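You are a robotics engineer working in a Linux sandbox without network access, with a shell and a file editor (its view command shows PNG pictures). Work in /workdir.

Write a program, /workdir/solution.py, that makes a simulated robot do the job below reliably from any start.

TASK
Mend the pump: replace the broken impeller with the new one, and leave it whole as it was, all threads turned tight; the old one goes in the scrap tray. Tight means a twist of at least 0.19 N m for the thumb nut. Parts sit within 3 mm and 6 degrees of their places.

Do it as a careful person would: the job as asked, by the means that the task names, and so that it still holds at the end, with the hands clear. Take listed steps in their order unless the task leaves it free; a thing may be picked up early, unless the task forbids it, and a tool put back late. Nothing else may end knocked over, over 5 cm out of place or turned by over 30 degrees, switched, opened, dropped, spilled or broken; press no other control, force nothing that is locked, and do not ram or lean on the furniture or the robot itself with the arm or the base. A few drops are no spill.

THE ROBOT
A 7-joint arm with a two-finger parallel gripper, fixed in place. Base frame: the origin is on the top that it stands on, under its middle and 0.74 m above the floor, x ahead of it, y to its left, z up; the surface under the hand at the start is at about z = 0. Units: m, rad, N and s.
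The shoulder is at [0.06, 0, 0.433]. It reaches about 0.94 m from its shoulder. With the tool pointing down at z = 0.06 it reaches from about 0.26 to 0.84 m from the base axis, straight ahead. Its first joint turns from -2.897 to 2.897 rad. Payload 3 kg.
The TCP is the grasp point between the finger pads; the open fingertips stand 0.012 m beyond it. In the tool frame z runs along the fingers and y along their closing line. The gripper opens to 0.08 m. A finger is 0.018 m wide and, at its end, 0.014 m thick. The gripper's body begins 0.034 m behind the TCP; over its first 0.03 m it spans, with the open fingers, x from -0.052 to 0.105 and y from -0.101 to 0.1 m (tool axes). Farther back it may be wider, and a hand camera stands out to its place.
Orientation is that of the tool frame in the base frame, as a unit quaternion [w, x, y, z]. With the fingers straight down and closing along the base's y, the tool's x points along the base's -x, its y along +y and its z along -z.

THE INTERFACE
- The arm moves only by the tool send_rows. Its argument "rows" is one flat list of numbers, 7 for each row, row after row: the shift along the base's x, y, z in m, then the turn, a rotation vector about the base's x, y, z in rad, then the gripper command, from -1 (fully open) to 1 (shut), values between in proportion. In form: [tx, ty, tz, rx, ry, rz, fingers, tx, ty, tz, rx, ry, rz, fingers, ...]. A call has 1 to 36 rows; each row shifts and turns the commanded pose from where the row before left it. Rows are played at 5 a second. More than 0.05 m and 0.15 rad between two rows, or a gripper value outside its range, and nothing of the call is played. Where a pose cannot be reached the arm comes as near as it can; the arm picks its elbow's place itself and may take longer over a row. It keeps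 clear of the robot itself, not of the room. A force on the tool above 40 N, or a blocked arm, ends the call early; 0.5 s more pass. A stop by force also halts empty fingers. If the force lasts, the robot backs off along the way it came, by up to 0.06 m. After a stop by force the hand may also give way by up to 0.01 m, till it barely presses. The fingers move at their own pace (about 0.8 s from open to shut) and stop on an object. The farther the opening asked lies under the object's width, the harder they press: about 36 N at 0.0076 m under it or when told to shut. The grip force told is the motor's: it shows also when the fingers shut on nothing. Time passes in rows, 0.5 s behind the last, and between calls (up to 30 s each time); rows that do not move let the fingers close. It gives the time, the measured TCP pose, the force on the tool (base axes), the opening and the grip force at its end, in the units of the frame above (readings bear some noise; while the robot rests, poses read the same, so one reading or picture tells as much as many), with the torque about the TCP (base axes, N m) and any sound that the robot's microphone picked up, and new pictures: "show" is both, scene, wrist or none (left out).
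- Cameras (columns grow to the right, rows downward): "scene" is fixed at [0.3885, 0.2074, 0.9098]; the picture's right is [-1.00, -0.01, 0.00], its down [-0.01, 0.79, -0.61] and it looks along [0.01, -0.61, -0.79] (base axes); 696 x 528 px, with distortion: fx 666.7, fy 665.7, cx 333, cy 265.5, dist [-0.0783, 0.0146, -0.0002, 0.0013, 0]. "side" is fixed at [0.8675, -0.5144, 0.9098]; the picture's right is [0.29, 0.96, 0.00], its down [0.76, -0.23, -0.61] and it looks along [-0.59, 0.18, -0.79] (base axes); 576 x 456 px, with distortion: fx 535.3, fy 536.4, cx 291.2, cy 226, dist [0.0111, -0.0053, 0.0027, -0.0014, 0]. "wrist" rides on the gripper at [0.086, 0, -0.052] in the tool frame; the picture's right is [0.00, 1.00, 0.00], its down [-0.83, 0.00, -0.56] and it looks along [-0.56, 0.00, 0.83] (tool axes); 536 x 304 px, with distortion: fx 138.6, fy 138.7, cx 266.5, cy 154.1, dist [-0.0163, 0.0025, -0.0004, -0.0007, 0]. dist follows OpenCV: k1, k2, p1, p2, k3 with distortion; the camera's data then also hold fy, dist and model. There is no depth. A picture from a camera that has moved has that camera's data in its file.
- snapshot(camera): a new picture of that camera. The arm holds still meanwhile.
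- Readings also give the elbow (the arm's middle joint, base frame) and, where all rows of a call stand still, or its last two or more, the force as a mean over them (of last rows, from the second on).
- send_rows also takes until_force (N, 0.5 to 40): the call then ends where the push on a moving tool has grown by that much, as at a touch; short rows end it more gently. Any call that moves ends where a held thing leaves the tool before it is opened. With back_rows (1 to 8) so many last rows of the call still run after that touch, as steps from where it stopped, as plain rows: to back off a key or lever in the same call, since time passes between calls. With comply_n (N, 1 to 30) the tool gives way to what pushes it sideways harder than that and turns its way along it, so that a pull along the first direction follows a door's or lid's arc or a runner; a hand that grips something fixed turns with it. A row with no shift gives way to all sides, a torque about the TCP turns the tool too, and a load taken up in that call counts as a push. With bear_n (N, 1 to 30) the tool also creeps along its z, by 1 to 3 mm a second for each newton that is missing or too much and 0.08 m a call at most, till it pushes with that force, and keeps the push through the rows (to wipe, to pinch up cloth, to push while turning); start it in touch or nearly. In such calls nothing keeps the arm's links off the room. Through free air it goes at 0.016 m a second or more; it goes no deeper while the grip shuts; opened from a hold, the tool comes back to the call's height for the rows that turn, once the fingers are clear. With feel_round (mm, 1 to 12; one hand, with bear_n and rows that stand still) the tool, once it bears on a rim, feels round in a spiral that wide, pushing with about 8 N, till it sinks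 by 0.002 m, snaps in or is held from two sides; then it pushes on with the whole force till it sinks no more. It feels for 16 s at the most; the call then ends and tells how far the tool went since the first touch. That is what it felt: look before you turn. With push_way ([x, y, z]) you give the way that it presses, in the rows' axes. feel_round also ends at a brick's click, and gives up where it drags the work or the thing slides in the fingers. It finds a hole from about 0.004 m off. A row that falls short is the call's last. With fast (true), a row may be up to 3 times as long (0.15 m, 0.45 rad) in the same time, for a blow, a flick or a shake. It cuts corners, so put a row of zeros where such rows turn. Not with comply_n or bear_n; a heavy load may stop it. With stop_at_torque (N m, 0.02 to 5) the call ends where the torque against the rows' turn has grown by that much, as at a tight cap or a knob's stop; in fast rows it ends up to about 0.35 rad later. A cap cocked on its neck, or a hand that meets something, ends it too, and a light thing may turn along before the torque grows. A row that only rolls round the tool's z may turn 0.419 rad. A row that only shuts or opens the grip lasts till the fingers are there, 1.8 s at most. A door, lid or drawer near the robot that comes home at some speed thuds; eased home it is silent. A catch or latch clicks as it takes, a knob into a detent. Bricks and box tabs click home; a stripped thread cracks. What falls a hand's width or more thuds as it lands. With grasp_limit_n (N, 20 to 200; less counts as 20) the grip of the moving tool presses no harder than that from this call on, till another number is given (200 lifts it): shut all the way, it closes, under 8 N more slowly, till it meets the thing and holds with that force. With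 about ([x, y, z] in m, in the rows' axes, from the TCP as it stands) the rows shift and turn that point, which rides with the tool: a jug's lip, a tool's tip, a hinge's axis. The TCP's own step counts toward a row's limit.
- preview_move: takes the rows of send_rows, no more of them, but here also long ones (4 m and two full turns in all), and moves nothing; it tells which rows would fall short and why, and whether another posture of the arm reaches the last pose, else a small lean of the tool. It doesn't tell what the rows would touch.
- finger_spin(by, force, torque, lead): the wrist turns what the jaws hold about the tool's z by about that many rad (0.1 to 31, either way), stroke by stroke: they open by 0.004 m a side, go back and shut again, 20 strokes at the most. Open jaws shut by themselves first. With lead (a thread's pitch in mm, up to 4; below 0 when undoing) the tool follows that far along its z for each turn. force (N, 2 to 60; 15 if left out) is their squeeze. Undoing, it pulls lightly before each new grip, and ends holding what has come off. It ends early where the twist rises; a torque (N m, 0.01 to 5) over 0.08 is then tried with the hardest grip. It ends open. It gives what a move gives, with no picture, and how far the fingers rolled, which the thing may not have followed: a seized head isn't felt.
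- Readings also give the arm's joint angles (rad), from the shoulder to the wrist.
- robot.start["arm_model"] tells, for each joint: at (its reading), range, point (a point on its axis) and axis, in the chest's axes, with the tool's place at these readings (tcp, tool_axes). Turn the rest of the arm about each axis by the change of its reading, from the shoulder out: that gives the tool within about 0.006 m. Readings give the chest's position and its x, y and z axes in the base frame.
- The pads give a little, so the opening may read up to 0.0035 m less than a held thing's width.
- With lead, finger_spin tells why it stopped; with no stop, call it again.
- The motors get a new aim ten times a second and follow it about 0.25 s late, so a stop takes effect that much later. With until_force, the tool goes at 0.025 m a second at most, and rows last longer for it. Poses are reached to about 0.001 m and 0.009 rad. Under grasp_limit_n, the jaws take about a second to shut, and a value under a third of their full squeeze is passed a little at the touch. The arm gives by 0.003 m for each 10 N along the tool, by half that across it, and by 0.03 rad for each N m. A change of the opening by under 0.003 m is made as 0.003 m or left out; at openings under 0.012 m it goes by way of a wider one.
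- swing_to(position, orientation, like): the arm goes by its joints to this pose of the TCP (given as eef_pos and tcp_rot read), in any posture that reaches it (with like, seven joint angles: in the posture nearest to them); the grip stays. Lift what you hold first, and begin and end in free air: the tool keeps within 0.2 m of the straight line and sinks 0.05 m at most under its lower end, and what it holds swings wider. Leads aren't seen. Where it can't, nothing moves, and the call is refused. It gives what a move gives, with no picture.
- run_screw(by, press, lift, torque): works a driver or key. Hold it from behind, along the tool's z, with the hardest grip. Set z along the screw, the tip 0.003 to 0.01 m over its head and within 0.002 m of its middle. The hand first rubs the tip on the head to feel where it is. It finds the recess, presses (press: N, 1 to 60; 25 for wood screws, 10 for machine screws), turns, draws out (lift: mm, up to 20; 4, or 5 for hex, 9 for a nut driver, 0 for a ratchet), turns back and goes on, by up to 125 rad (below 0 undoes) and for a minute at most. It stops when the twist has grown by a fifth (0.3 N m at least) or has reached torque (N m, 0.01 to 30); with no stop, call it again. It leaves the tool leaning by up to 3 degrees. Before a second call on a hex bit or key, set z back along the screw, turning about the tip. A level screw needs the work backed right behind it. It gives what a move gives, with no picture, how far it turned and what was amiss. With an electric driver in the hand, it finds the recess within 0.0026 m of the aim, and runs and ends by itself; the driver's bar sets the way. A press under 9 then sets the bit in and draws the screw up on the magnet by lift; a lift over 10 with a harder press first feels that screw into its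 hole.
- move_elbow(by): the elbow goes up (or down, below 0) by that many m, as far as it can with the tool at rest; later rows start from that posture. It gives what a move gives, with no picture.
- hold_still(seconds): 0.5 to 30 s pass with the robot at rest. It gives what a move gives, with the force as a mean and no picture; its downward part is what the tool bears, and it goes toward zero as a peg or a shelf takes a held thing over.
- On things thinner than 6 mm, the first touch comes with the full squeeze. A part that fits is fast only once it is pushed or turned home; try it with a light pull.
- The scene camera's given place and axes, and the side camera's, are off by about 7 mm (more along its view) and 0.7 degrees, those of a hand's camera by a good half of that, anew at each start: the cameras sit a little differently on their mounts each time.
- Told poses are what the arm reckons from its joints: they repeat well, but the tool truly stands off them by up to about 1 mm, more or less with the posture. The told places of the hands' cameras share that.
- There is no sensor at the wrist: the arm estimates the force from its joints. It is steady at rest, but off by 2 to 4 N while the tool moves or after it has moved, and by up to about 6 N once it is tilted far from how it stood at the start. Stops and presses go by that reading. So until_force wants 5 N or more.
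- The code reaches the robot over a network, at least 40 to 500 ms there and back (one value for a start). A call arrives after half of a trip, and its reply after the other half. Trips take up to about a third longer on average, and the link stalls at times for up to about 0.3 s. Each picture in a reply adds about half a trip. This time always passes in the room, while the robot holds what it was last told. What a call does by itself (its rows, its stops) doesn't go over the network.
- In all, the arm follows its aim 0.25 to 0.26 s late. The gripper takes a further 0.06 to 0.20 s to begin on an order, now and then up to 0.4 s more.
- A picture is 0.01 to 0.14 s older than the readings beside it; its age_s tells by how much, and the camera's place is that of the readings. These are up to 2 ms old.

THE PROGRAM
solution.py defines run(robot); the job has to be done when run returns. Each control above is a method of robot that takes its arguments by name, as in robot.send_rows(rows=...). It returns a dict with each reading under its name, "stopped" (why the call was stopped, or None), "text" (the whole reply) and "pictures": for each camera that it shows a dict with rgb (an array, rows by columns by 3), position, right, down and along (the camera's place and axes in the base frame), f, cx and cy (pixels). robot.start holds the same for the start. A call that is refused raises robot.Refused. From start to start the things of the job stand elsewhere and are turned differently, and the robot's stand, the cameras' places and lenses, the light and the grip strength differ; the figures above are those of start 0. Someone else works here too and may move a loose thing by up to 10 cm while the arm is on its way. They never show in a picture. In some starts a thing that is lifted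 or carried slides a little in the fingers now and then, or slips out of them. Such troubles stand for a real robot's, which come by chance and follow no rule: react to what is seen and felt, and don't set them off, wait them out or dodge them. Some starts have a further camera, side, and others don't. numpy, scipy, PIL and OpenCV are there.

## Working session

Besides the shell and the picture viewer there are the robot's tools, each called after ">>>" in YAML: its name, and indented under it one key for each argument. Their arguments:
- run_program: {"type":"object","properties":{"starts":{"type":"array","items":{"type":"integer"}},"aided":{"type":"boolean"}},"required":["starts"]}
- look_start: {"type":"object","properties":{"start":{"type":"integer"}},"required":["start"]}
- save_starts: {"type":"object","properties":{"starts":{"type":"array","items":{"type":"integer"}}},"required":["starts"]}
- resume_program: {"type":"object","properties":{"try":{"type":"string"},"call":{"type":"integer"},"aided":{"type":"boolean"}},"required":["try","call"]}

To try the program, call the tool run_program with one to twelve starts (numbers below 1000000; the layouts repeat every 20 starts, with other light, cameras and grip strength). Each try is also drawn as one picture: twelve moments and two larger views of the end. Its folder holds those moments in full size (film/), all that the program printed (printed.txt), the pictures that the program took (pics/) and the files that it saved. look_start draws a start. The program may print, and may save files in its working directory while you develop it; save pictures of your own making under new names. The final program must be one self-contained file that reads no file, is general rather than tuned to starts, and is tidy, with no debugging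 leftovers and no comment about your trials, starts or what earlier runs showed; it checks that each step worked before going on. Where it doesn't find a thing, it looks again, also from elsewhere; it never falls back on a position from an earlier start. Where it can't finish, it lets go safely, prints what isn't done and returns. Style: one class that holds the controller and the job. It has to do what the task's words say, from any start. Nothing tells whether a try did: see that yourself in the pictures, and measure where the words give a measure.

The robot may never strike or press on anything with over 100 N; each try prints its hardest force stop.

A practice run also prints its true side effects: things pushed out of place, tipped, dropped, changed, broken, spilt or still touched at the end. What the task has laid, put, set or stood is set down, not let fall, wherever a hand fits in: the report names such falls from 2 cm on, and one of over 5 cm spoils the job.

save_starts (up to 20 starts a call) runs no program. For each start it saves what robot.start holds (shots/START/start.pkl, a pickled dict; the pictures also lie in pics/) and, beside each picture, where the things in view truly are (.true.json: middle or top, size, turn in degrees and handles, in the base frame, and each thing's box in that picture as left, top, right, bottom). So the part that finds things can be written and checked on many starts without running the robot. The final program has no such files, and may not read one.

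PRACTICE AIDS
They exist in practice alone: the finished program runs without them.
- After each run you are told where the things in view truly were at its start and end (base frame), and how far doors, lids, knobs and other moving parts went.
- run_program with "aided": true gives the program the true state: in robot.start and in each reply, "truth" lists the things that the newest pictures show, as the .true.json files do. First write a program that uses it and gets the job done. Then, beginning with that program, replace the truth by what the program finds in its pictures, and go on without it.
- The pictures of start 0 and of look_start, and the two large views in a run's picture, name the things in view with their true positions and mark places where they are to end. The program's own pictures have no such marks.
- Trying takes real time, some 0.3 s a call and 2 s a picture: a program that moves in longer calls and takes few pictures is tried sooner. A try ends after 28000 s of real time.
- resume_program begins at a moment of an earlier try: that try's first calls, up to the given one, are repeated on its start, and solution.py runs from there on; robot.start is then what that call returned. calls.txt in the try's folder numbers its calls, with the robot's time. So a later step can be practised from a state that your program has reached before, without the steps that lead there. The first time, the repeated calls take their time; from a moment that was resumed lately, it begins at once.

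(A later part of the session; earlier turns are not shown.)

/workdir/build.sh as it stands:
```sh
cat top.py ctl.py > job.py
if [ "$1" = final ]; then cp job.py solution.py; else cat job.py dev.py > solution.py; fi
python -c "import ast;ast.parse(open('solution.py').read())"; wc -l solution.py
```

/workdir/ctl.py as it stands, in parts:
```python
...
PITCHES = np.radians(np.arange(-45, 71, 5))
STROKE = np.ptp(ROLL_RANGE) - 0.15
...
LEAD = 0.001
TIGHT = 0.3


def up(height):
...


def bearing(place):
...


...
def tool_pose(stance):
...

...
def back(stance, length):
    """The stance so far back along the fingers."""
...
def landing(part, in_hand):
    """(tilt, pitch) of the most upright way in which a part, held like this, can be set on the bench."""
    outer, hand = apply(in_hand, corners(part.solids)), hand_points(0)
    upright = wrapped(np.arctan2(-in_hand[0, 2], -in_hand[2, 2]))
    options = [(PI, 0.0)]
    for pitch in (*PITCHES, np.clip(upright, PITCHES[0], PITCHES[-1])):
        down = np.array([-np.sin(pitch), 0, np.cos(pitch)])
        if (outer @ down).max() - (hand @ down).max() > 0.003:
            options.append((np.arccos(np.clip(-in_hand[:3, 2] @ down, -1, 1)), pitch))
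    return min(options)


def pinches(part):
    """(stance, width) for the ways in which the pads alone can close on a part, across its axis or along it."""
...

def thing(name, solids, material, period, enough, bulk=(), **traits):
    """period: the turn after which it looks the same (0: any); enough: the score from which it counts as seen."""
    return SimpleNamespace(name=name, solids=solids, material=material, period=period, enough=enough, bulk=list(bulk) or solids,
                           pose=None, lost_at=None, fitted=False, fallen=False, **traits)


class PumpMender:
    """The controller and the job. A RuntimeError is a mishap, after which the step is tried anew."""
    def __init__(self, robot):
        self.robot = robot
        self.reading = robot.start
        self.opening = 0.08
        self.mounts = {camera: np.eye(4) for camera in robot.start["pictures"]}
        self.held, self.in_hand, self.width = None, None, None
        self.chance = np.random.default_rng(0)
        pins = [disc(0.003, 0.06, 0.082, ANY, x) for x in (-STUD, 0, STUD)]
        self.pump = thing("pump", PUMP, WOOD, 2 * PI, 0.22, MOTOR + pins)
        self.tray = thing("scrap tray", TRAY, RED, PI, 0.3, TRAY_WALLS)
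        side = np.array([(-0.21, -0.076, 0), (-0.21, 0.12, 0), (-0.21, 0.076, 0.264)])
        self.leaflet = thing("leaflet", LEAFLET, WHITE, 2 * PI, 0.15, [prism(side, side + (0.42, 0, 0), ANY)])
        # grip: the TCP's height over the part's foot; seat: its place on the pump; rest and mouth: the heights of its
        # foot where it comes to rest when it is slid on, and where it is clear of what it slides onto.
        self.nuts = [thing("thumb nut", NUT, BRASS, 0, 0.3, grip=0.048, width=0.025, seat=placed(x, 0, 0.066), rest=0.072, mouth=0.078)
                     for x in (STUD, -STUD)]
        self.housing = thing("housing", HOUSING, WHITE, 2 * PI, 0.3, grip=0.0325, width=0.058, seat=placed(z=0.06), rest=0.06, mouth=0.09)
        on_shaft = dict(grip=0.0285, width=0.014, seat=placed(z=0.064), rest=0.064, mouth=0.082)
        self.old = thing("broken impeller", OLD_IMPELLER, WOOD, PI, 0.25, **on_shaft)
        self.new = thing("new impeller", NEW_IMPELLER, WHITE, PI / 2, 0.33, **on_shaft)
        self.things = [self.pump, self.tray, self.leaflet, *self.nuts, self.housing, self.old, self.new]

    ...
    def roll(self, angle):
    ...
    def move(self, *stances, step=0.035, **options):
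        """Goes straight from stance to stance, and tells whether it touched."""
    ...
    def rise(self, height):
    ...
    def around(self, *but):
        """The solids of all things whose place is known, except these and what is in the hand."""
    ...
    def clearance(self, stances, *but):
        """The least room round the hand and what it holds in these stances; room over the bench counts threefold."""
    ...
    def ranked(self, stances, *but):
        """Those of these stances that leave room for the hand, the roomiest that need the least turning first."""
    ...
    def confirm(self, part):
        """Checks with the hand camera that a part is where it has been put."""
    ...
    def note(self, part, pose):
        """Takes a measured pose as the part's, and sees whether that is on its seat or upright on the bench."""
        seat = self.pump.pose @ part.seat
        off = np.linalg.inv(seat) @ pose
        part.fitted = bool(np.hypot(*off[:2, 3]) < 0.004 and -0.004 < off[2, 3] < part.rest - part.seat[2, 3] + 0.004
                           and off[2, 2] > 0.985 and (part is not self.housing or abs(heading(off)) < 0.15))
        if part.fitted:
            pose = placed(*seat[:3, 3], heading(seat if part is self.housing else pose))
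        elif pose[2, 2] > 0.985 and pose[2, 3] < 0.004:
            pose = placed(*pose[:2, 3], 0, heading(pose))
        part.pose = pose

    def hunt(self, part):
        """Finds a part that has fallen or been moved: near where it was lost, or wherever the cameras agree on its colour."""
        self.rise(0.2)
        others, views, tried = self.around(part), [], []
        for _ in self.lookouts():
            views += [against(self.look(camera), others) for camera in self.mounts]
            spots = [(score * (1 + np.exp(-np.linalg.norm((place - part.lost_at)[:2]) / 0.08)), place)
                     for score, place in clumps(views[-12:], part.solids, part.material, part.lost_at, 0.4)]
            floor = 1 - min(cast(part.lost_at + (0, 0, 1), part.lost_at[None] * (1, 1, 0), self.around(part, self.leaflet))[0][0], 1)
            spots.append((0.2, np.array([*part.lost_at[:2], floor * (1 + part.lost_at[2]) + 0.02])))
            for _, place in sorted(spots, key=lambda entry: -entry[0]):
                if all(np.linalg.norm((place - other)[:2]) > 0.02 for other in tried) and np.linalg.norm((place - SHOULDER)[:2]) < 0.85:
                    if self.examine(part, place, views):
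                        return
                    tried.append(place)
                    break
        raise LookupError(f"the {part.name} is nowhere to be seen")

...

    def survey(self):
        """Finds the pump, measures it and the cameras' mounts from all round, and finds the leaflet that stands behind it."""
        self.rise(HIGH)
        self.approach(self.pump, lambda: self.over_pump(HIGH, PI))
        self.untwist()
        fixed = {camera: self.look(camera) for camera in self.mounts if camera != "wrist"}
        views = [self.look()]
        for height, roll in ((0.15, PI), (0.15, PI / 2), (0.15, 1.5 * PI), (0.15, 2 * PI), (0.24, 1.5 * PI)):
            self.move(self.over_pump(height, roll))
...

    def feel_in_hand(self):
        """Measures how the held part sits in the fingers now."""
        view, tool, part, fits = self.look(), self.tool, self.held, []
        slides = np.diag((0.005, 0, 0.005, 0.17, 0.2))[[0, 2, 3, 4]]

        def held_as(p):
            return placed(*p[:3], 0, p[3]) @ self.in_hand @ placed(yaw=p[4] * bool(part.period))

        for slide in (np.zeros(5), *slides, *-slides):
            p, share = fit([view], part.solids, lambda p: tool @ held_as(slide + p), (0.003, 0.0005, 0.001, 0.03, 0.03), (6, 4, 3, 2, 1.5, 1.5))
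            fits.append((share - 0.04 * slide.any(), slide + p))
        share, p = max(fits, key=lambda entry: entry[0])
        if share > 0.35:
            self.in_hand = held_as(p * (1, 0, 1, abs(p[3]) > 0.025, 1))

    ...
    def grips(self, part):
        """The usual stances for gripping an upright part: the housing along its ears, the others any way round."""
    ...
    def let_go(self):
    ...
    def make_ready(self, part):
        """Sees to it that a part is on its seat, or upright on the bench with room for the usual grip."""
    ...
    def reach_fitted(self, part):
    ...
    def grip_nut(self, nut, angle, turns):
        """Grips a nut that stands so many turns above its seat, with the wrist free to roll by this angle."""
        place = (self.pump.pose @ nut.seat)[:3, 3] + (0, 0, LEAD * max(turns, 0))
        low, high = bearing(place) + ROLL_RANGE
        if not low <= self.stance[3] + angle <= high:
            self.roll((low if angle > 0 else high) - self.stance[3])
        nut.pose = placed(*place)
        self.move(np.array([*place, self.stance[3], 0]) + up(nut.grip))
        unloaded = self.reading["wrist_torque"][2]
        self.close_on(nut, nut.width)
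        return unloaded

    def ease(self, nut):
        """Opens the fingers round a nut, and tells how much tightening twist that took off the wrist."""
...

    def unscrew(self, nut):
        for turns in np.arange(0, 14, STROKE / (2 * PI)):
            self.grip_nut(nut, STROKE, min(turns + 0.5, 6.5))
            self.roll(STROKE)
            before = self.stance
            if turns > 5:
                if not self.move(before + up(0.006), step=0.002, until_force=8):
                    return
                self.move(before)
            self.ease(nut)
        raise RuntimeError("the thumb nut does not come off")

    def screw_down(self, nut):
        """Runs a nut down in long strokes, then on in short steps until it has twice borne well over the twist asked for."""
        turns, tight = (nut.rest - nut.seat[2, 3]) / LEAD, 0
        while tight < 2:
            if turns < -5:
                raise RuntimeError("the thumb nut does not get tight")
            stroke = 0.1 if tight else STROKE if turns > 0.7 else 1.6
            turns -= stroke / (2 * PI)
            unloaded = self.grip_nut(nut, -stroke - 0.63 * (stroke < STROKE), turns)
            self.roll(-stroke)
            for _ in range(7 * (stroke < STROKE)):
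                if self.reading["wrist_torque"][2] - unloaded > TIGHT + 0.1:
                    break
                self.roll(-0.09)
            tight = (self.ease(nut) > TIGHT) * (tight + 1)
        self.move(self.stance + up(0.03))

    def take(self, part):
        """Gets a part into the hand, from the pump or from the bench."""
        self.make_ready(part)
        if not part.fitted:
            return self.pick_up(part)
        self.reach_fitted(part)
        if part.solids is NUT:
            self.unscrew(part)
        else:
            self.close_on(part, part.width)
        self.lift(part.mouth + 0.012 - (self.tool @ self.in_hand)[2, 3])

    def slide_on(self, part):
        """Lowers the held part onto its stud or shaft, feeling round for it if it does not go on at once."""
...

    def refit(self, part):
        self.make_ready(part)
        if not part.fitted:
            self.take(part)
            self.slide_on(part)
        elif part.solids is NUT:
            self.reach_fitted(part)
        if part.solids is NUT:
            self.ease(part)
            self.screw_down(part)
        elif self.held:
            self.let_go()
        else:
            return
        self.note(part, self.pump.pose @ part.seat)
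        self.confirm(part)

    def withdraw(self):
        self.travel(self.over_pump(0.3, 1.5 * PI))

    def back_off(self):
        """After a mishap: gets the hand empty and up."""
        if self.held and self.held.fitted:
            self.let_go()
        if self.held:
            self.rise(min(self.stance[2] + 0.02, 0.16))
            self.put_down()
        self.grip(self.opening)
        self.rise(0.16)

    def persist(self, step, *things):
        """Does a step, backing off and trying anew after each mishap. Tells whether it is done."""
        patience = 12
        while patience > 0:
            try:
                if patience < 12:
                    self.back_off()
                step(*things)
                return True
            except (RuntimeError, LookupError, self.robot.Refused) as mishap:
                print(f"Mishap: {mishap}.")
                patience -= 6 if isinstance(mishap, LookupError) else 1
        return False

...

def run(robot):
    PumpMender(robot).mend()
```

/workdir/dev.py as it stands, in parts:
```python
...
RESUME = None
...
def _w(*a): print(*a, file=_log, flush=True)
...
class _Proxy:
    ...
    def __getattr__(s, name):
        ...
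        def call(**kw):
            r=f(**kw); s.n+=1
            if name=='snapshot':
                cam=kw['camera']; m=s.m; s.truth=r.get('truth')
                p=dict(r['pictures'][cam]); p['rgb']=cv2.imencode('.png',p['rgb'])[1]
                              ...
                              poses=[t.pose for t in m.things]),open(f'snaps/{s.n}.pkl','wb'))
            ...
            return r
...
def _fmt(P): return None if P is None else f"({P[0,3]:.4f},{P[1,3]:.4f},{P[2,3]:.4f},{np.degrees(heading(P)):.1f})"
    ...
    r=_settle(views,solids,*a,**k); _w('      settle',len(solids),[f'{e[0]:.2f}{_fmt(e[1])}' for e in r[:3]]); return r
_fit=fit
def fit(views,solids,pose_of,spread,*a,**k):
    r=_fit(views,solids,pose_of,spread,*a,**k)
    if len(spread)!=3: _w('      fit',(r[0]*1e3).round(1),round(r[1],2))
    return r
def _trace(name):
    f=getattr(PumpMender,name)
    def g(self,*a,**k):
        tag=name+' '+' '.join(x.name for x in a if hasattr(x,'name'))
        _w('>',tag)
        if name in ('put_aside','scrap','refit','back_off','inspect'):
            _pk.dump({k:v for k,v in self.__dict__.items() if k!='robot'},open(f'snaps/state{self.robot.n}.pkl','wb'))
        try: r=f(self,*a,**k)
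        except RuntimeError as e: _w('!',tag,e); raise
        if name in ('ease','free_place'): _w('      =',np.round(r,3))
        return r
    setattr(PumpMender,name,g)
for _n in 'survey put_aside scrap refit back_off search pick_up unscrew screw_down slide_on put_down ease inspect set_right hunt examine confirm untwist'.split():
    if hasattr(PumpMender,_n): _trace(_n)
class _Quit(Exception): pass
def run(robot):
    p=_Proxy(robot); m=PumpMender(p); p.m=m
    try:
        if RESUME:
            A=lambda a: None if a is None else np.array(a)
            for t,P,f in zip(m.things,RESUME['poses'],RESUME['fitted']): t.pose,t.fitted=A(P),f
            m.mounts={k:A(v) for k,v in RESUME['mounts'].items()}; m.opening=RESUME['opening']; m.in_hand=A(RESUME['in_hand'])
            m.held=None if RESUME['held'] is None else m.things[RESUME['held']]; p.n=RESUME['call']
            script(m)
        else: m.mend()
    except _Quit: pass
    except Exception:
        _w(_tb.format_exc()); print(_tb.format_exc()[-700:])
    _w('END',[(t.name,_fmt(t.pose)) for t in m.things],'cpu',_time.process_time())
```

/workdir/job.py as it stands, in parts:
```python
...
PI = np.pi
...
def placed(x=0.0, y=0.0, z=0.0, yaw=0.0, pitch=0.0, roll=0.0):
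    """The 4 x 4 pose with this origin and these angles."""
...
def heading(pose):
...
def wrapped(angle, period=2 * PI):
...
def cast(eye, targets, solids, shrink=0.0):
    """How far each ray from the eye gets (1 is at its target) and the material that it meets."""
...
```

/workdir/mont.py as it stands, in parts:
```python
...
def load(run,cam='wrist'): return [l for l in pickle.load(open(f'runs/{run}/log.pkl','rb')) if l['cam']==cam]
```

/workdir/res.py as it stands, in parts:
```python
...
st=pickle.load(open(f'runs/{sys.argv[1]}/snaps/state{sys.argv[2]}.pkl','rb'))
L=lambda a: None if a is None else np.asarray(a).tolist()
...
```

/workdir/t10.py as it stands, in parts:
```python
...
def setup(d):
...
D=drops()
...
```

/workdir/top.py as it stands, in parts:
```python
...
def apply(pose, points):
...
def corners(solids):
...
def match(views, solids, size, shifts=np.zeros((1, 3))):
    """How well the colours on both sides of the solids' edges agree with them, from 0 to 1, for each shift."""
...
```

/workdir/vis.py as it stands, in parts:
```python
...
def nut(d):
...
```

```bash
cd /workdir; cat > t11.py <<'E'
from t10 import *
def plan(i):
    d=D[i]; S,m,part=setup(d); t0=time.process_time()
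    f=f"v/pose_{d['run']}_{d['call']}.npy"
    if not os.path.exists(f): return f'{i} none'
    m.note(part,np.load(f)); PumpMender.stance=property(lambda s: np.array([.4,0,.2,3.5,0]))
    m.opening=min(part.width+.024,.08)
    head=f"{i} {d['run'][4:]}/{d['call']} {d['msg'][:42]:42}"
    if part.fitted: return head+' fitted'
    if np.allclose(part.pose[2],(0,0,1,0)) and m.ranked(m.grips(part),part): return head+' handy'
    options=[]
    for stance,width in pinches(part):
        tilt,pitch=landing(part,np.linalg.inv(tool_pose(stance))@part.pose)
        off=np.linalg.norm(stance[:3]-apply(part.pose,corners(part.solids).mean(0)))
        options.append((tilt+.2*(abs(stance[4])+abs(pitch))+5*off,stance,width,tilt,pitch))
    t1=time.process_time()
    for least in (.005,.001):
        for _,stance,width,tilt,pitch in sorted(options,key=lambda o:o[0]):
            m.opening=min(width+.014,.08)
            c=m.clearance([back(stance,l) for l in (0,.02,.05)],part)
            if c>least:
                h=apply(np.linalg.inv(part.pose),stance[:3])
                return head+f" n={len(options)} pick {np.degrees(stance[4]):.0f} roll {np.degrees(stance[3]-bearing(stance)):.0f} h={h[2]*1e3:.0f} w={width*1e3:.0f} c={c*1e3:.0f} -> {np.degrees(pitch):.0f} tilt {np.degrees(tilt):.0f}  t {t1-t0:.0f}+{time.process_time()-t1:.0f}"
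    return head+f' NO PLAN n={len(options)}'
if __name__=='__main__':
    idx=[int(a) for a in sys.argv[1:]] or range(len(D))
    with Pool(2) as p:
        for r in p.imap(plan,idx): print(r,flush=True)
E
timeout 560 python t11.py
```

```text
0 start21/225 nut B [ -48 -243   11] tilt 84 z [-0.007,  n=641 pick -25 roll 96 h=35 w=25 c=9 -> 60 tilt 2  t 1+1
1 start21/253 new B [-85 -20  27] tilt 0 z [0.014, 0.039 n=1218 pick 0 roll 262 h=17 w=39 c=1 -> 0 tilt 1  t 2+18
2 start21/277 nut P [ -35 -218   11] tilt 84 z [-0.007,  n=639 pick -15 roll 286 h=49 w=25 c=6 -> 70 tilt 2  t 1+2
3 start21/301 broken P [  15 -182   12] tilt 117 z [-0.0 n=93 pick -25 roll 250 h=7 w=39 c=7 -> 50 tilt 42  t 0+0
4 start21/329 housing B [ 181 -158   30] tilt 0 z [0.0,  handy
5 start22/222 nut B [ 191 -280   11] tilt 84 z [-0.007,  n=643 pick -25 roll 338 h=35 w=25 c=9 -> 60 tilt 2  t 1+1
6 start22/482 new B [ -46 -110   13] tilt 0 z [0.0, 0.02 handy
7 start22/506 housing P [  37 -243   30] tilt 0 z [0.0,  handy
8 start23/209 nut B [109 -83  12] tilt 84 z [-0.009, 0.0 n=319 pick 45 roll 228 h=37 w=25 c=5 -> -35 tilt 4  t 1+0
9 start23/237 new B [  15 -140   13] tilt 0 z [0.0, 0.02 handy
10 start23/270 nut P [-39  -2  85] tilt 0 z [0.06, 0.11]  n=2138 pick 0 roll 349 h=32 w=25 c=16 -> 0 tilt 1  t 4+0
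11 start23/298 broken B [-127   -3   13] tilt 0 z [0.0, 0 handy
12 start23/323 housing P [  17 -145   23] tilt 127 z [-0. n=185 pick -20 roll 321 h=32 w=57 c=13 -> 40 tilt 1  t 1+0
13 start24/209 nut B [ 132 -308   11] tilt 83 z [-0.008,  n=642 pick -25 roll 265 h=30 w=24 c=7 -> 55 tilt 3  t 1+0
14 start24/237 new B [-61 -94  13] tilt 0 z [0.0, 0.025]  handy
15 start24/261 nut P [-81   6  39] tilt 0 z [0.014, 0.064 n=2371 pick 0 roll 366 h=42 w=25 c=8 -> 0 tilt 0  t 5+1
16 start24/285 broken P [  -9 -173   13] tilt 0 z [0.0, 0 handy
17 start24/314 housing B [-260  -84   30] tilt 0 z [0.0,  handy
18 start25/209 nut B [ -16 -115   11] tilt 84 z [-0.007,  n=643 pick -25 roll 101 h=35 w=25 c=9 -> 60 tilt 2  t 1+1
19 start25/237 new B [-225   36   13] tilt 124 z [-0.017, n=188 pick -5 roll 181 h=-1 w=40 c=5 -> 50 tilt 70  t 0+1
20 start25/261 nut P [   3 -111   11] tilt 84 z [-0.007,  NO PLAN n=645
21 start25/285 broken P [-152  -90   12] tilt 117 z [-0.0 n=219 pick 25 roll 337 h=1 w=40 c=5 -> 50 tilt 110  t 0+2
22 start26/209 nut B [  92 -254   11] tilt 84 z [-0.007,  n=641 pick -25 roll 171 h=35 w=25 c=9 -> 60 tilt 2  t 1+0
23 start26/237 new B [ 93 159  13] tilt 124 z [-0.017, 0. n=169 pick -25 roll 261 h=6 w=39 c=19 -> 50 tilt 51  t 0+0
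24 start26/395 broken B [ -4 -88  12] tilt 117 z [-0.017, n=178 pick 20 roll 325 h=-2 w=40 c=1 -> 50 tilt 87  t 0+4
25 start26/419 housing P [-120 -239   23] tilt 127 z [-0. n=39 pick 65 roll 212 h=25 w=58 c=14 -> -40 tilt 22  t 0+0
26 start30/235 nut B [ -93 -222   11] tilt 84 z [-0.007,  n=643 pick -25 roll 103 h=30 w=24 c=5 -> 55 tilt 3  t 1+0
27 start30/305 broken B [-188   -1   12] tilt 117 z [-0.0 n=171 pick -25 roll 149 h=2 w=40 c=5 -> 45 tilt 46  t 0+0
28 start30/329 nut P [   3 -146   12] tilt 84 z [-0.009,  n=325 pick -5 roll 209 h=33 w=25 c=8 -> 60 tilt 19  t 1+1
29 start30/353 new P [218 -60  22] tilt 48 z [-0.006, 0.0 n=159 pick -25 roll 326 h=8 w=40 c=17 -> 0 tilt 23  t 0+0
30 start30/381 housing B [  22 -250   30] tilt 0 z [0.0,  handy
31 start34/209 nut B [ 159 -255   11] tilt 84 z [-0.007,  n=341 pick -10 roll 259 h=44 w=25 c=10 -> 70 tilt 3  t 1+1
32 start34/237 broken B [ -59 -144   12] tilt 117 z [-0.0 n=178 pick 0 roll 368 h=4 w=39 c=6 -> 50 tilt 68  t 0+1
33 start34/261 nut P [-17 -11  89] tilt 0 z [0.064, 0.114 n=2373 pick 0 roll 218 h=32 w=25 c=13 -> 0 tilt 0  t 5+0
34 start34/289 new B [-96 250  13] tilt 126 z [-0.017, 0. NO PLAN n=83
35 start34/313 housing P [ -69 -131   42] tilt 90 z [-0.0 NO PLAN n=27
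36 start36/267 nut B [ -23 -249   11] tilt 84 z [-0.007,  n=325 pick 0 roll 248 h=48 w=25 c=5 -> 70 tilt 13  t 1+1
37 start36/324 nut P [-16 -67  20] tilt 60 z [-0.008, 0.0 n=605 pick 0 roll 296 h=40 w=25 c=5 -> 60 tilt 0  t 1+1
38 start36/353 new B [ 36 -88  13] tilt 124 z [-0.017, 0. n=171 pick 10 roll 344 h=-2 w=39 c=1 -> 50 tilt 88  t 0+3
39 start37/209 nut B [ 168 -215   12] tilt 84 z [-0.009,  n=646 pick -20 roll 148 h=40 w=25 c=8 -> 65 tilt 1  t 1+1
40 start37/237 broken B [-133 -242   13] tilt 0 z [0.0, 0 handy
41 start37/261 nut P [-102 -223   11] tilt 84 z [-0.007,  n=326 pick -25 roll 245 h=30 w=24 c=5 -> 55 tilt 3  t 1+0
42 start37/285 new P [ -9 191  13] tilt 124 z [-0.017, 0. n=170 pick -25 roll 88 h=6 w=39 c=1 -> 50 tilt 52  t 0+3
43 start37/313 housing B [ -42 -146   30] tilt 0 z [0.0,  handy
44 start38/209 nut B [ 205 -142   25] tilt 180 z [0.0, 0. n=2747 pick 65 roll 217 h=14 w=16 c=8 -> -25 tilt 90  t 5+1
45 start38/237 new B [-103  -91   13] tilt 124 z [-0.017, NO PLAN n=176
46 start38/261 nut P [-105  -88   12] tilt 84 z [-0.009,  n=648 pick 30 roll 299 h=9 w=16 c=1 -> 25 tilt 90  t 1+16
47 start38/285 broken P [  82 -109   12] tilt 117 z [-0.0 n=179 pick -25 roll 91 h=7 w=39 c=11 -> 50 tilt 42  t 0+0
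48 start38/313 housing B [ -57 -173   30] tilt 0 z [0.0,  handy
49 start39/209 nut B [  59 -268   11] tilt 84 z [-0.007,  n=645 pick -25 roll 307 h=35 w=25 c=8 -> 60 tilt 1  t 1+0
50 start39/242 new B [-182  -58   13] tilt 0 z [0.0, 0.02 handy
51 start39/266 nut P [-190   -1   12] tilt 84 z [-0.009,  n=326 pick -15 roll 217 h=44 w=25 c=9 -> 70 tilt 1  t 1+1
52 start39/290 broken P [-139 -326   13] tilt 0 z [0.0, 0 handy
53 start39/318 housing B [ -96 -120   30] tilt 0 z [0.0,  handy
```

```bash
cd /workdir; python - <<'E'
s=open('ctl.py').read()
def rep(a,b):
    global s
    assert s.count(a)==1,(s.count(a),a)
    s=s.replace(a,b)
rep("""    upright = wrapped(np.arctan2(-in_hand[0, 2], -in_hand[2, 2]))
    options = [(PI, 0.0)]
    for pitch in (*PITCHES, np.clip(upright, PITCHES[0], PITCHES[-1])):""","""    options = [(PI, 0.0)]
    for pitch in (*PITCHES, np.clip(np.arctan2(in_hand[0, 2], -in_hand[2, 2]), PITCHES[0], PITCHES[-1])):""")
rep("    return min(options)\n","    return min(options, key=lambda option: option[0] + 0.2 * abs(option[1]))\n")
rep("""            pose = placed(*seat[:3, 3], heading(seat if part is self.housing else pose))""",
"""            pose = placed(*seat[:2, 3], np.clip(pose[2, 3], seat[2, 3], part.rest), heading(seat if part is self.housing else pose))""")
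rep("""        others, views, tried = self.around(part), [], []
""","""        others, views, tried = self.around(part), [], []
        sky = np.array([*part.lost_at[:2], 1])
        below = sky - (0, 0, min(cast(sky, sky[None] * (1, 1, 0), others)[0][0], 1) - 0.02)
""")
rep("""            floor = 1 - min(cast(part.lost_at + (0, 0, 1), part.lost_at[None] * (1, 1, 0), self.around(part, self.leaflet))[0][0], 1)
            spots.append((0.2, np.array([*part.lost_at[:2], floor * (1 + part.lost_at[2]) + 0.02])))
            for _, place in sorted(spots, key=lambda entry: -entry[0]):""","""            for _, place in sorted([*spots, (0.2, below)], key=lambda entry: -entry[0]):""")
a=s.index("    def survey(self):"); b=s.index("    def feel_in_hand")
t=s[a:b].replace("def survey(self):","def survey(self, pump):").replace("self.pump","pump")
s=s[:a]+t+s[b:]
a=s.index("    def unscrew(self, nut):"); b=s.index("    def take(self, part):")
s=s[:a]+'''    def unscrew(self, nut):
        for turns in np.arange(turns_up(nut), 14, STROKE / (2 * PI)):
            self.grip_nut(nut, STROKE, min(turns + 0.5, 6.5))
            self.roll(STROKE)
            before = self.stance
            if turns > 5:
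                if not self.move(before + up(0.006), step=0.002, until_force=8):
                    return
                self.move(before)
            self.ease(nut)
        raise RuntimeError("the thumb nut does not come off")

    def screw_down(self, nut):
        """Runs a nut down in long strokes, then on in short steps until it has twice borne well over the twist asked for."""
        turns, tight = turns_up(nut), 0
        while turns > 0.7:
            turns -= STROKE / (2 * PI)
            self.grip_nut(nut, -STROKE, turns)
            self.roll(-STROKE)
            self.ease(nut)
        for _ in range(14):
            steps = [-0.09] * 7 if tight else [-1.6] + [-0.09] * 6
            unloaded = self.grip_nut(nut, sum(steps), 0)
            for step in steps:
                self.roll(step)
                if self.reading["wrist_torque"][2] - unloaded > TIGHT + 0.1:
                    break
            tight = tight + 1 if self.ease(nut) > TIGHT else 0
            if tight == 2:
                return
        raise RuntimeError("the thumb nut does not get tight")

'''+s[b:]
rep("LEAD * max(turns, 0))","LEAD * turns)")
rep("def thing(name,","""def turns_up(nut):
    return (nut.pose[2, 3] - nut.seat[2, 3]) / LEAD


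def thing(name,""")
a=s.index("    def refit(self, part):"); b=s.index("    def back_off(self):")
s=s[:a]+'''    def refit(self, part):
        self.make_ready(part)
        if not part.fitted:
            self.take(part)
            self.slide_on(part)
            self.let_go()
            self.confirm(part)

    def tighten(self, nut):
        self.refit(nut)
        seen_down = turns_up(nut) < 2
        self.reach_fitted(nut)
        self.screw_down(nut)
        self.move(self.stance + up(0.045), step=0.015)
        if not seen_down:
            self.confirm(nut)

    def leave(self, pump):
        self.back_off()
        self.rise(0.3)

'''+s[b:]
a=s.index("    def persist("); b=s.index("def run(robot)")
s=s[:a]+'''    def persist(self, step, subject):
        """Does a step, backing off and trying anew after each mishap. Tells whether it is done."""
        patience = PATIENCE
        while patience > 0:
            try:
                if patience < PATIENCE:
                    self.back_off()
                step(subject)
                return True
            except (RuntimeError, LookupError, self.robot.Refused) as mishap:
                print(f"Mishap: {mishap}.")
                patience -= PATIENCE / 2 if isinstance(mishap, LookupError) else 1
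        return False

    def mend(self):
        steps = [(self.survey, self.pump), (self.search, self.tray), (self.search, self.new),
                 *((self.take_off, part) for part in (*self.nuts, self.housing)), (self.scrap, self.old),
                 (self.refit, self.new), (self.refit, self.housing), *((self.tighten, nut) for nut in self.nuts)]
        while steps and self.persist(*steps[0]):
            steps.pop(0)
        self.persist(self.leave, self.pump)
        undone = ", ".join(f"{step.__name__.replace('_', ' ')} the {subject.name}" for step, subject in steps)
        print(f"Not done: {undone}." if undone else "The pump is mended.")


'''+s[b:]
rep("TIGHT = 0.3\n","TIGHT = 0.3\nPATIENCE = 12\n")
open('ctl.py','w').write(s)

s=open('dev.py').read()
a=s.index('_fit=fit'); b=s.index('def run(robot):')
s=s[:a]+'''_fit=fit
def fit(views,solids,pose_of,spread,*a,**k):
    r=_fit(views,solids,pose_of,spread,*a,**k)
    if len(spread) in (5,9): _w('      fit',(r[0]*1e3).round(1),round(r[1],2))
    return r
def _tl(P): return f"{_fmt(P)} tilt {np.degrees(np.arccos(min(P[2,2],1))):.0f}"
_clumps=clumps
def clumps(*a):
    r=_clumps(*a); _w('      clumps',[(round(float(s),2),p.round(3).tolist()) for s,p in r[:3]]); return r
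_tumbled=tumbled
def tumbled(*a):
    r=_tumbled(*a); _w('      tumbled',round(r[0],2),_tl(r[1])); return r
_refine=refine
def refine(views,solids,period,pose,others):
    r=_refine(views,solids,period,pose,others)
    if len(views)==1: _w('      refine',round(r[0],2),((r[1]-pose)[:3,3]*1e3).round(1),_tl(r[1]))
    return r
import functools as _ft
def _trace(name):
    f=getattr(PumpMender,name)
    @_ft.wraps(f)
    def g(self,*a,**k):
        tag=name+' '+' '.join(x.name for x in a if hasattr(x,'name'))
        _w('>',tag)
        if name in ('take_off','scrap','refit','tighten','back_off','set_right'):
            _pk.dump({k:v for k,v in self.__dict__.items() if k!='robot'},open(f'snaps/state{self.robot.n}.pkl','wb'))
        try: r=f(self,*a,**k)
        except (RuntimeError,LookupError) as e: _w('!',tag,e); raise
        if name in ('ease','reaches'): _w('      =',np.round(r,3))
        if name=='feel_in_hand': _w('      in_hand',(self.in_hand[:3,3]*1e3).round(1),self.in_hand[:3,2].round(2))
        if name=='hunt' and self.robot.truth: _w('      truth',[(t['name'],t['centre'],t['tilt']) for t in self.robot.truth if t['name'].split()[-1]==a[0].name.split()[-1]])
        return r
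    setattr(PumpMender,name,g)
for _n in 'survey take_off scrap refit tighten back_off search pick_up unscrew screw_down slide_on put_down ease set_right hunt examine confirm reaches feel_in_hand nudge'.split():
    if hasattr(PumpMender,_n): _trace(_n)
class _Quit(Exception): pass
'''+s[b:]
s=s.replace("for t,P,f in zip(m.things,RESUME['poses'],RESUME['fitted']): t.pose,t.fitted=A(P),f","for t,P,f,l,fa in zip(m.things,RESUME['poses'],RESUME['fitted'],RESUME['lost'],RESUME['fallen']): t.pose,t.fitted,t.lost_at,t.fallen=A(P),f,A(l),fa\n            m.width=RESUME['width']")
s=s.replace("r=f(**kw); s.n+=1","r=f(**kw); s.n+=name!='preview_move'")
open('dev.py','w').write(s)
s=open('res.py').read()
s=s.replace("S=dict(","S=dict(lost=[L(getattr(t,'lost_at',None)) for t in T],fallen=[getattr(t,'fallen',False) for t in T],width=st.get('width',.014),")
open('res.py','w').write(s)
E
cat runs/019_start21/calls.txt | tail -6 | cut -c1-120; sh build.sh; python -m pyflakes job.py 2>&1 | head
```

```text
300 492.7 s send_rows
301 492.9 s snapshot
302 493.1 s preview_move
303 493.3 s preview_move
304 495.6 s send_rows
305 500.7 s swing_to
1230 solution.py
python3.13: No module named pyflakes
```

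```bash
cd /workdir; sed -i "s/s.n+=name!='preview_move'/s.n+=1/" dev.py; sh build.sh
```

```text
1230 solution.py
```

>>> run_program:
  starts: [20,27,28,29,35,41,42,43,44,45,46,51]
  aided: true

```text
start 20: the program ran to its end; ended at 680 s after 351 calls; force stops 0; side effects: none; picture: runs/020_start20/film.png
truly, at the start (base frame, m): new impeller middle [0.48, -0.314, 0.013], turned 127.0 degrees; pump housing middle [0.427, -0.421, 0.09], turned 135.0 degrees; thumb nut middle [0.455, -0.47, 0.091], turned 135.0 degrees; thumb nut middle [0.379, -0.393, 0.091], turned 135.0 degrees; scrap top [0.114, -0.214, 0.004], turned 124.0 degrees; scrap tray middle [0.114, -0.214, 0.013], turned 124.0 degrees
truly, at the end (base frame, m): new impeller middle [0.417, -0.432, 0.077], turned 47.0 degrees; pump housing middle [0.428, -0.422, 0.09], turned 135.0 degrees; thumb nut middle [0.455, -0.47, 0.091], turned 154.0 degrees; thumb nut middle [0.379, -0.393, 0.091], turned 43.0 degrees; broken impeller middle [0.116, -0.223, 0.017], turned -147.0 degrees; leaflet middle [0.274, -0.672, 0.133], turned 130.0 degrees
The pump is mended.

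start 27: the program ran to its end; ended at 720 s after 368 calls; force stops 0; side effects: none; picture: runs/020_start27/film.png
truly, at the start (base frame, m): new impeller middle [0.553, -0.228, 0.013], turned -51.0 degrees; pump housing middle [0.5, -0.096, 0.09], turned 180.0 degrees; thumb nut middle [0.554, -0.11, 0.091], turned 180.0 degrees; thumb nut middle [0.446, -0.11, 0.091], turned 180.0 degrees; scrap top [0.252, -0.105, 0.004], turned 44.0 degrees
truly, at the end (base frame, m): new impeller middle [0.499, -0.11, 0.077], turned -89.0 degrees; pump housing middle [0.5, -0.097, 0.09], turned -180.0 degrees; thumb nut middle [0.554, -0.11, 0.091], turned 117.0 degrees; thumb nut middle [0.446, -0.11, 0.091], turned 95.0 degrees; broken impeller middle [0.259, -0.11, 0.017], turned -165.0 degrees; scrap top [0.252, -0.105, 0.004], turned 44.0 degrees; scrap tray middle [0.252, -0.105, 0.013], turned 44.0 degrees
Mishap: the thumb nut slipped out of the fingers.
Mishap: the new impeller is not where it was.
The pump is mended.

start 28: the program ran to its end; ended at 555 s after 345 calls; force stops 0; side effects: none; picture: runs/020_start28/film.png
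truly, at the start (base frame, m): new impeller middle [0.335, -0.324, 0.013], turned -176.0 degrees; pump housing middle [0.321, -0.457, 0.09], turned 135.0 degrees; thumb nut middle [0.349, -0.505, 0.091], turned 135.0 degrees; thumb nut middle [0.273, -0.429, 0.091], turned 135.0 degrees; scrap top [0.126, -0.341, 0.004], turned 101.0 degrees; scrap tray middle [0.126, -0.341, 0.013], turned 101.0 degrees; leaflet middle [0.141, -0.722, 0.133], turned 130.0 degrees
truly, at the end (base frame, m): new impeller middle [0.311, -0.466, 0.077], turned -134.0 degrees; pump housing middle [0.321, -0.457, 0.09], turned 135.0 degrees; thumb nut middle [0.349, -0.505, 0.091], turned 60.0 degrees; thumb nut middle [0.273, -0.429, 0.091], turned 139.0 degrees; broken impeller middle [0.128, -0.349, 0.017], turned 118.0 degrees; scrap top [0.126, -0.341, 0.004], turned 101.0 degrees; leaflet middle [0.141, -0.722, 0.133], turned 130.0 degrees; scrap tray middle [0.126, -0.341, 0.013], turned 101.0 degrees
The pump is mended.

start 29: the program ran to its end; ended at 280 s after 159 calls; force stops 0; side effects: none; picture: runs/020_start29/film.png
truly, at the start (base frame, m): new impeller middle [0.302, -0.535, 0.013], turned 169.0 degrees; pump housing middle [0.392, -0.457, 0.09], turned 135.0 degrees; thumb nut middle [0.42, -0.505, 0.091], turned 135.0 degrees; thumb nut middle [0.344, -0.429, 0.091], turned 135.0 degrees; scrap top [0.175, -0.397, 0.004], turned 136.0 degrees; scrap tray middle [0.175, -0.397, 0.013], turned 136.0 degrees; leaflet middle [0.077, -0.595, 0.133], turned 126.0 degrees
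truly, at the end (base frame, m): new impeller middle [0.302, -0.535, 0.013], turned 169.0 degrees; pump housing middle [0.214, -0.329, 0.037], turned 90.0 degrees; thumb nut middle [0.533, -0.407, 0.025], turned 143.0 degrees; thumb nut middle [0.463, -0.326, 0.025], turned 128.0 degrees; broken impeller middle [0.382, -0.467, 0.077], turned 135.0 degrees; scrap top [0.175, -0.397, 0.004], turned 136.0 degrees; scrap tray middle [0.175, -0.397, 0.013], turned 136.0 degrees; leaflet middle [0.077, -0.595, 0.133], turned 126.0 degrees
Mishap: the housing slipped out of the fingers.
    return _wrapfunc(a, 'round', decimals=decimals, out=out)
    return _wrapit(obj, method, *args, **kwds)
    result = getattr(arr, method)(*args, **kwds)
numpy._core._exceptions._UFuncOutputCastingError: Cannot cast ufunc 'multiply' output from dtype('float64') to dtype('bool') with casting rule 'same_kind'

start 35: the program ran to its end; ended at 181 s after 89 calls; force stops 0; side effects: none; picture: runs/020_start35/film.png
truly, at the start (base frame, m): new impeller middle [0.465, 0.27, 0.013], turned -172.0 degrees; pump housing middle [0.6, 0.204, 0.09], turned 180.0 degrees; thumb nut middle [0.654, 0.19, 0.091], turned 180.0 degrees; thumb nut middle [0.546, 0.19, 0.091], turned 180.0 degrees; scrap top [0.248, 0.219, 0.004], turned -169.0 degrees; scrap tray middle [0.248, 0.219, 0.013], turned -169.0 degrees; leaflet middle [0.497, -0.065, 0.133], turned 172.0 degrees
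truly, at the end (base frame, m): new impeller middle [0.465, 0.27, 0.013], turned -172.0 degrees; pump housing middle [0.6, 0.204, 0.09], turned 180.0 degrees; thumb nut middle [0.654, 0.19, 0.091], turned 180.0 degrees; thumb nut middle [0.569, 0.283, 0.011], turned -180.0 degrees; scrap top [0.248, 0.219, 0.004], turned -169.0 degrees; scrap tray middle [0.248, 0.219, 0.013], turned -169.0 degrees; leaflet middle [0.497, -0.065, 0.133], turned 172.0 degrees
Mishap: the thumb nut slipped out of the fingers.
    return _wrapfunc(a, 'round', decimals=decimals, out=out)
    return _wrapit(obj, method, *args, **kwds)
    result = getattr(arr, method)(*args, **kwds)
numpy._core._exceptions._UFuncOutputCastingError: Cannot cast ufunc 'multiply' output from dtype('float64') to dtype('bool') with casting rule 'same_kind'

start 41: the program ran to its end; ended at 643 s after 374 calls; force stops 0; side effects: none; picture: runs/020_start41/film.png
truly, at the start (base frame, m): new impeller middle [0.387, 0.311, 0.013], turned 56.0 degrees; pump housing middle [0.563, 0.286, 0.09], turned -135.0 degrees; thumb nut middle [0.611, 0.314, 0.091], turned -135.0 degrees; thumb nut middle [0.535, 0.238, 0.091], turned -135.0 degrees; scrap top [0.425, 0.121, 0.004], turned -122.0 degrees; leaflet middle [0.695, -0.002, 0.133], turned -139.0 degrees; scrap tray middle [0.425, 0.121, 0.013], turned -122.0 degrees
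truly, at the end (base frame, m): new impeller middle [0.573, 0.276, 0.077], turned 46.0 degrees; pump housing middle [0.563, 0.286, 0.09], turned -135.0 degrees; thumb nut middle [0.611, 0.314, 0.091], turned -120.0 degrees; thumb nut middle [0.535, 0.238, 0.091], turned -135.0 degrees; broken impeller middle [0.434, 0.123, 0.017], turned -136.0 degrees; scrap top [0.425, 0.121, 0.004], turned -122.0 degrees; leaflet middle [0.695, -0.002, 0.133], turned -139.0 degrees; scrap tray middle [0.425, 0.121, 0.013], turned -122.0 degrees
Mishap: the housing slipped out of the fingers.
The pump is mended.

start 42: the program ran to its end; ended at 620 s after 371 calls; force stops 0; side effects: none; picture: runs/020_start42/film.png
truly, at the start (base frame, m): new impeller middle [0.217, -0.316, 0.013], turned 126.0 degrees; pump housing middle [0.321, -0.457, 0.09], turned 135.0 degrees; thumb nut middle [0.349, -0.505, 0.091], turned 135.0 degrees; thumb nut middle [0.273, -0.429, 0.091], turned 135.0 degrees; scrap top [0.005, -0.274, 0.004], turned 124.0 degrees; leaflet middle [0.097, -0.669, 0.133], turned 150.0 degrees; scrap tray middle [0.005, -0.274, 0.013], turned 124.0 degrees
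truly, at the end (base frame, m): new impeller middle [0.311, -0.467, 0.077], turned 136.0 degrees; pump housing middle [0.32, -0.457, 0.09], turned 135.0 degrees; thumb nut middle [0.349, -0.505, 0.091], turned 83.0 degrees; thumb nut middle [0.273, -0.429, 0.091], turned 140.0 degrees; broken impeller middle [0.003, -0.282, 0.017], turned 95.0 degrees; scrap top [0.005, -0.274, 0.004], turned 124.0 degrees; leaflet middle [0.097, -0.669, 0.133], turned 150.0 degrees
Mishap: the housing slipped out of the fingers.
The pump is mended.

start 43: the program ran to its end; ended at 393 s after 222 calls; force stops 0; side effects: none; picture: runs/020_start43/film.png
truly, at the start (base frame, m): new impeller middle [0.189, 0.413, 0.013], turned 115.0 degrees; pump housing middle [0.351, 0.498, 0.09], turned -135.0 degrees; thumb nut middle [0.399, 0.526, 0.091], turned -135.0 degrees; thumb nut middle [0.322, 0.45, 0.091], turned -135.0 degrees; scrap top [0.107, 0.321, 0.004], turned -147.0 degrees; scrap tray middle [0.107, 0.321, 0.013], turned -147.0 degrees
truly, at the end (base frame, m): pump housing middle [0.351, 0.497, 0.09], turned -135.0 degrees; thumb nut middle [0.299, 0.638, 0.025], turned -138.0 degrees; thumb nut middle [0.285, 0.69, 0.011], turned 147.0 degrees; broken impeller middle [0.107, 0.331, 0.017], turned 0.0 degrees; scrap top [0.107, 0.321, 0.004], turned -147.0 degrees; scrap tray middle [0.107, 0.321, 0.013], turned -147.0 degrees
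Mishap: the thumb nut slipped out of the fingers.
    return _wrapfunc(a, 'round', decimals=decimals, out=out)
    return _wrapit(obj, method, *args, **kwds)
    result = getattr(arr, method)(*args, **kwds)
numpy._core._exceptions._UFuncOutputCastingError: Cannot cast ufunc 'multiply' output from dtype('float64') to dtype('bool') with casting rule 'same_kind'

start 44: the program ran to its end; ended at 571 s after 347 calls; force stops 0; side effects: none; picture: runs/020_start44/film.png
truly, at the start (base frame, m): new impeller middle [0.466, 0.122, 0.013], turned 177.0 degrees; pump housing middle [0.563, 0.286, 0.09], turned -135.0 degrees; thumb nut middle [0.611, 0.314, 0.091], turned -135.0 degrees; thumb nut middle [0.535, 0.238, 0.091], turned -135.0 degrees; scrap top [0.354, -0.007, 0.004], turned -133.0 degrees; scrap tray middle [0.354, -0.007, 0.013], turned -133.0 degrees; leaflet middle [0.808, 0.083, 0.133], turned -145.0 degrees
truly, at the end (base frame, m): new impeller middle [0.573, 0.275, 0.077], turned -139.0 degrees; pump housing middle [0.562, 0.285, 0.09], turned -135.0 degrees; thumb nut middle [0.611, 0.314, 0.091], turned -119.0 degrees; thumb nut middle [0.535, 0.238, 0.091], turned 139.0 degrees; broken impeller middle [0.362, -0.008, 0.017], turned -153.0 degrees; scrap top [0.354, -0.007, 0.004], turned -133.0 degrees; leaflet middle [0.808, 0.083, 0.133], turned -145.0 degrees
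The pump is mended.

start 45: the program ran to its end; ended at 598 s after 358 calls; force stops 0; side effects: none; picture: runs/020_start45/film.png
truly, at the start (base frame, m): new impeller middle [0.345, -0.329, 0.013], turned 151.0 degrees; pump housing middle [0.25, -0.457, 0.09], turned 135.0 degrees; thumb nut middle [0.279, -0.505, 0.091], turned 135.0 degrees; thumb nut middle [0.202, -0.429, 0.091], turned 135.0 degrees; scrap top [0.032, -0.205, 0.004], turned 140.0 degrees; leaflet middle [0.044, -0.648, 0.133], turned 116.0 degrees
truly, at the end (base frame, m): new impeller middle [0.24, -0.467, 0.077], turned 132.0 degrees; pump housing middle [0.25, -0.458, 0.09], turned 135.0 degrees; thumb nut middle [0.279, -0.505, 0.091], turned -180.0 degrees; thumb nut middle [0.202, -0.428, 0.091], turned 49.0 degrees; broken impeller middle [0.034, -0.214, 0.017], turned -123.0 degrees; scrap top [0.032, -0.205, 0.004], turned 140.0 degrees; leaflet middle [0.044, -0.648, 0.133], turned 116.0 degrees
The pump is mended.

start 46: the program ran to its end; ended at 608 s after 374 calls; force stops 0; side effects: none; picture: runs/020_start46/film.png
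truly, at the start (base frame, m): new impeller middle [0.484, -0.298, 0.013], turned -60.0 degrees; pump housing middle [0.5, -0.096, 0.09], turned 180.0 degrees; thumb nut middle [0.554, -0.11, 0.091], turned 180.0 degrees; thumb nut middle [0.446, -0.11, 0.091], turned 180.0 degrees; scrap top [0.186, -0.181, 0.004], turned 146.0 degrees; leaflet middle [0.507, -0.486, 0.133], turned 175.0 degrees; scrap tray middle [0.186, -0.181, 0.013], turned 146.0 degrees
truly, at the end (base frame, m): new impeller middle [0.5, -0.111, 0.077], turned -95.0 degrees; pump housing middle [0.5, -0.097, 0.09], turned 180.0 degrees; thumb nut middle [0.554, -0.11, 0.091], turned 109.0 degrees; thumb nut middle [0.446, -0.11, 0.091], turned -176.0 degrees; broken impeller middle [0.188, -0.187, 0.017], turned 149.0 degrees; scrap top [0.186, -0.181, 0.004], turned 146.0 degrees; leaflet middle [0.507, -0.486, 0.133], turned 175.0 degrees
Mishap: the new impeller is not where it was.
The pump is mended.

start 51: the program ran to its end; ended at 646 s after 375 calls; force stops 0; side effects: none; picture: runs/020_start51/film.png
truly, at the start (base frame, m): new impeller middle [0.262, -0.288, 0.013], turned 39.0 degrees; pump housing middle [0.392, -0.457, 0.09], turned 135.0 degrees; thumb nut middle [0.42, -0.505, 0.091], turned 135.0 degrees; thumb nut middle [0.344, -0.429, 0.091], turned 135.0 degrees; scrap top [0.137, -0.202, 0.004], turned 131.0 degrees
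truly, at the end (base frame, m): new impeller middle [0.381, -0.466, 0.077], turned 45.0 degrees; pump housing middle [0.391, -0.456, 0.09], turned 135.0 degrees; thumb nut middle [0.42, -0.505, 0.091], turned 62.0 degrees; thumb nut middle [0.344, -0.429, 0.091], turned 119.0 degrees; broken impeller middle [0.14, -0.21, 0.017], turned -117.0 degrees; scrap top [0.137, -0.202, 0.004], turned 131.0 degrees; leaflet middle [0.127, -0.657, 0.133], turned 123.0 degrees
Mishap: the new impeller is not between the fingers.
The pump is mended.
```

```bash
cd /workdir; sed -i "s/_w('      =',np.round(r,3))/_w('      =',round(float(r),3))/" dev.py
cat > conf.py <<'E'
import sys,re,glob
for f in sorted(glob.glob(f'runs/{sys.argv[1]}_*/log.txt')):
    L=open(f).read().split('\n'); out=[]
    for i,l in enumerate(L):
        if l.startswith('> confirm'):
            R=[]
            for k in L[i+2:]:
                if not k.startswith('      refine'): break
                R.append(k.split(None,1)[1])
            b=max(R); m=re.match(r'([\d.]+) \[(.*?)\].*tilt (\d+)',b); out.append(f"{l.split()[2][:3]} {m[1]} {max(abs(float(x)) for x in m[2].split()):.1f} {m[3]}")
    print(f.split('/')[1][4:],' | '.join(out))
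    T=[];on=False
    for i,l in enumerate(L):
        if l.startswith('> screw_down'): T.append([]); on=True
        if l.startswith(('> confirm','> back','> tighten')): on=False
        if on and l.startswith('      ='): T[-1].append(l.split()[1])
    for t in T: print('      twist',' '.join(t))
E
python conf.py 020
```

```text
start20 bro 0.43 0.9 1 | new 0.42 1.0 1 | hou 0.35 0.7 0 | thu 0.59 2.0 0 | thu 0.49 4.6 9 | thu 0.61 1.6 0 | thu 0.59 1.8 1
      twist 0.0 0.04 -0.07 0.02 -0.05 0.01 -0.02 0.19 0.43 0.47
      twist 0.03 -0.02 -0.1 0.02 -0.02 -0.04 0.02 0.07 0.34 0.52
start27 bro 0.52 1.1 0 | new 0.47 0.5 1 | hou 0.43 0.8 0 | thu 0.61 1.7 0 | thu 0.57 1.0 0 | thu 0.65 1.4 0 | thu 0.57 1.4 1
      twist -0.11 0.11 0.06 0.05 -0.03 0.05 0.09 0.61 0.42 0.41
      twist 0.0 0.02 0.09 0.23 -0.21 0.04 -0.05 -0.08 0.48 0.43
start28 bro 0.48 1.5 0 | new 0.47 0.5 1 | hou 0.41 0.2 0 | thu 0.59 2.0 0 | thu 0.59 1.5 1 | thu 0.66 0.8 1 | thu 0.58 1.2 0
      twist 0.07 0.13 0.03 -0.01 0.23 -0.03 0.03 0.51 0.3 0.59
      twist 0.01 -0.05 -0.02 0.09 0.04 0.06 0.1 0.3 0.41 0.42
start29 
start35 
start41 bro 0.43 0.7 0 | new 0.5 0.8 1 | hou 0.39 0.2 0 | thu 0.62 1.6 0 | thu 0.56 1.6 0 | thu 0.65 1.2 0 | thu 0.5 1.7 0
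      twist 0.03 0.01 -0.03 0.07 -0.02 -0.04 0.01 0.48 0.19 0.42 0.46
      twist 0.02 -0.02 -0.08 0.01 0.0 -0.04 -0.03 0.1 0.41 0.54
start42 bro 0.5 1.0 1 | new 0.45 0.8 1 | hou 0.34 0.7 0 | thu 0.53 2.1 0 | thu 0.54 1.3 1 | thu 0.66 1.6 0 | thu 0.58 2.2 0
      twist -0.09 -0.01 0.05 0.07 0.12 -0.01 -0.08 0.4 0.63 0.41
      twist -0.12 0.04 -0.03 0.1 0.0 0.05 0.05 -0.05 0.38 0.35
start43 bro 0.62 1.0 0 | new 0.45 0.4 1 | hou 0.52 0.7 0
start44 bro 0.53 1.2 0 | new 0.49 0.7 1 | hou 0.45 0.8 0 | thu 0.58 1.0 0 | thu 0.57 1.2 1 | thu 0.69 1.0 1 | thu 0.66 0.5 0
      twist 0.01 -0.05 0.05 0.02 -0.03 -0.08 0.02 0.37 0.69 0.4
      twist 0.0 -0.15 0.0 0.02 -0.06 -0.09 -0.01 0.21 0.47 0.36
start45 bro 0.45 0.7 1 | new 0.48 0.7 1 | hou 0.4 0.7 0 | thu 0.62 1.5 0 | thu 0.65 1.7 1 | thu 0.66 1.2 1 | thu 0.6 1.1 0
      twist 0.03 -0.08 0.03 -0.05 -0.01 0.06 -0.07 0.26 0.39 0.45
      twist -0.08 -0.11 0.03 0.0 0.02 0.02 -0.13 0.04 0.61 0.51
start46 bro 0.55 0.6 0 | new 0.5 0.2 1 | hou 0.48 0.4 0 | thu 0.63 1.7 0 | thu 0.65 0.4 0 | thu 0.69 1.2 1 | thu 0.66 1.2 1
      twist 0.1 -0.09 -0.08 0.12 0.08 -0.22 -0.1 0.46 0.57 0.5 0.73
      twist -0.2 0.06 -0.02 -0.06 0.02 0.0 0.09 0.13 0.16 0.39 0.36
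start51 bro 0.47 0.7 0 | new 0.39 0.8 1 | hou 0.34 1.1 0 | thu 0.55 2.0 0 | thu 0.51 1.9 1 | thu 0.65 2.0 1 | thu 0.59 1.7 1
      twist -0.05 0.07 -0.07 -0.07 0.05 0.03 -0.04 0.38 0.41 0.55
      twist 0.02 0.0 0.03 0.12 0.02 0.05 -0.02 0.4 0.57 0.46
```

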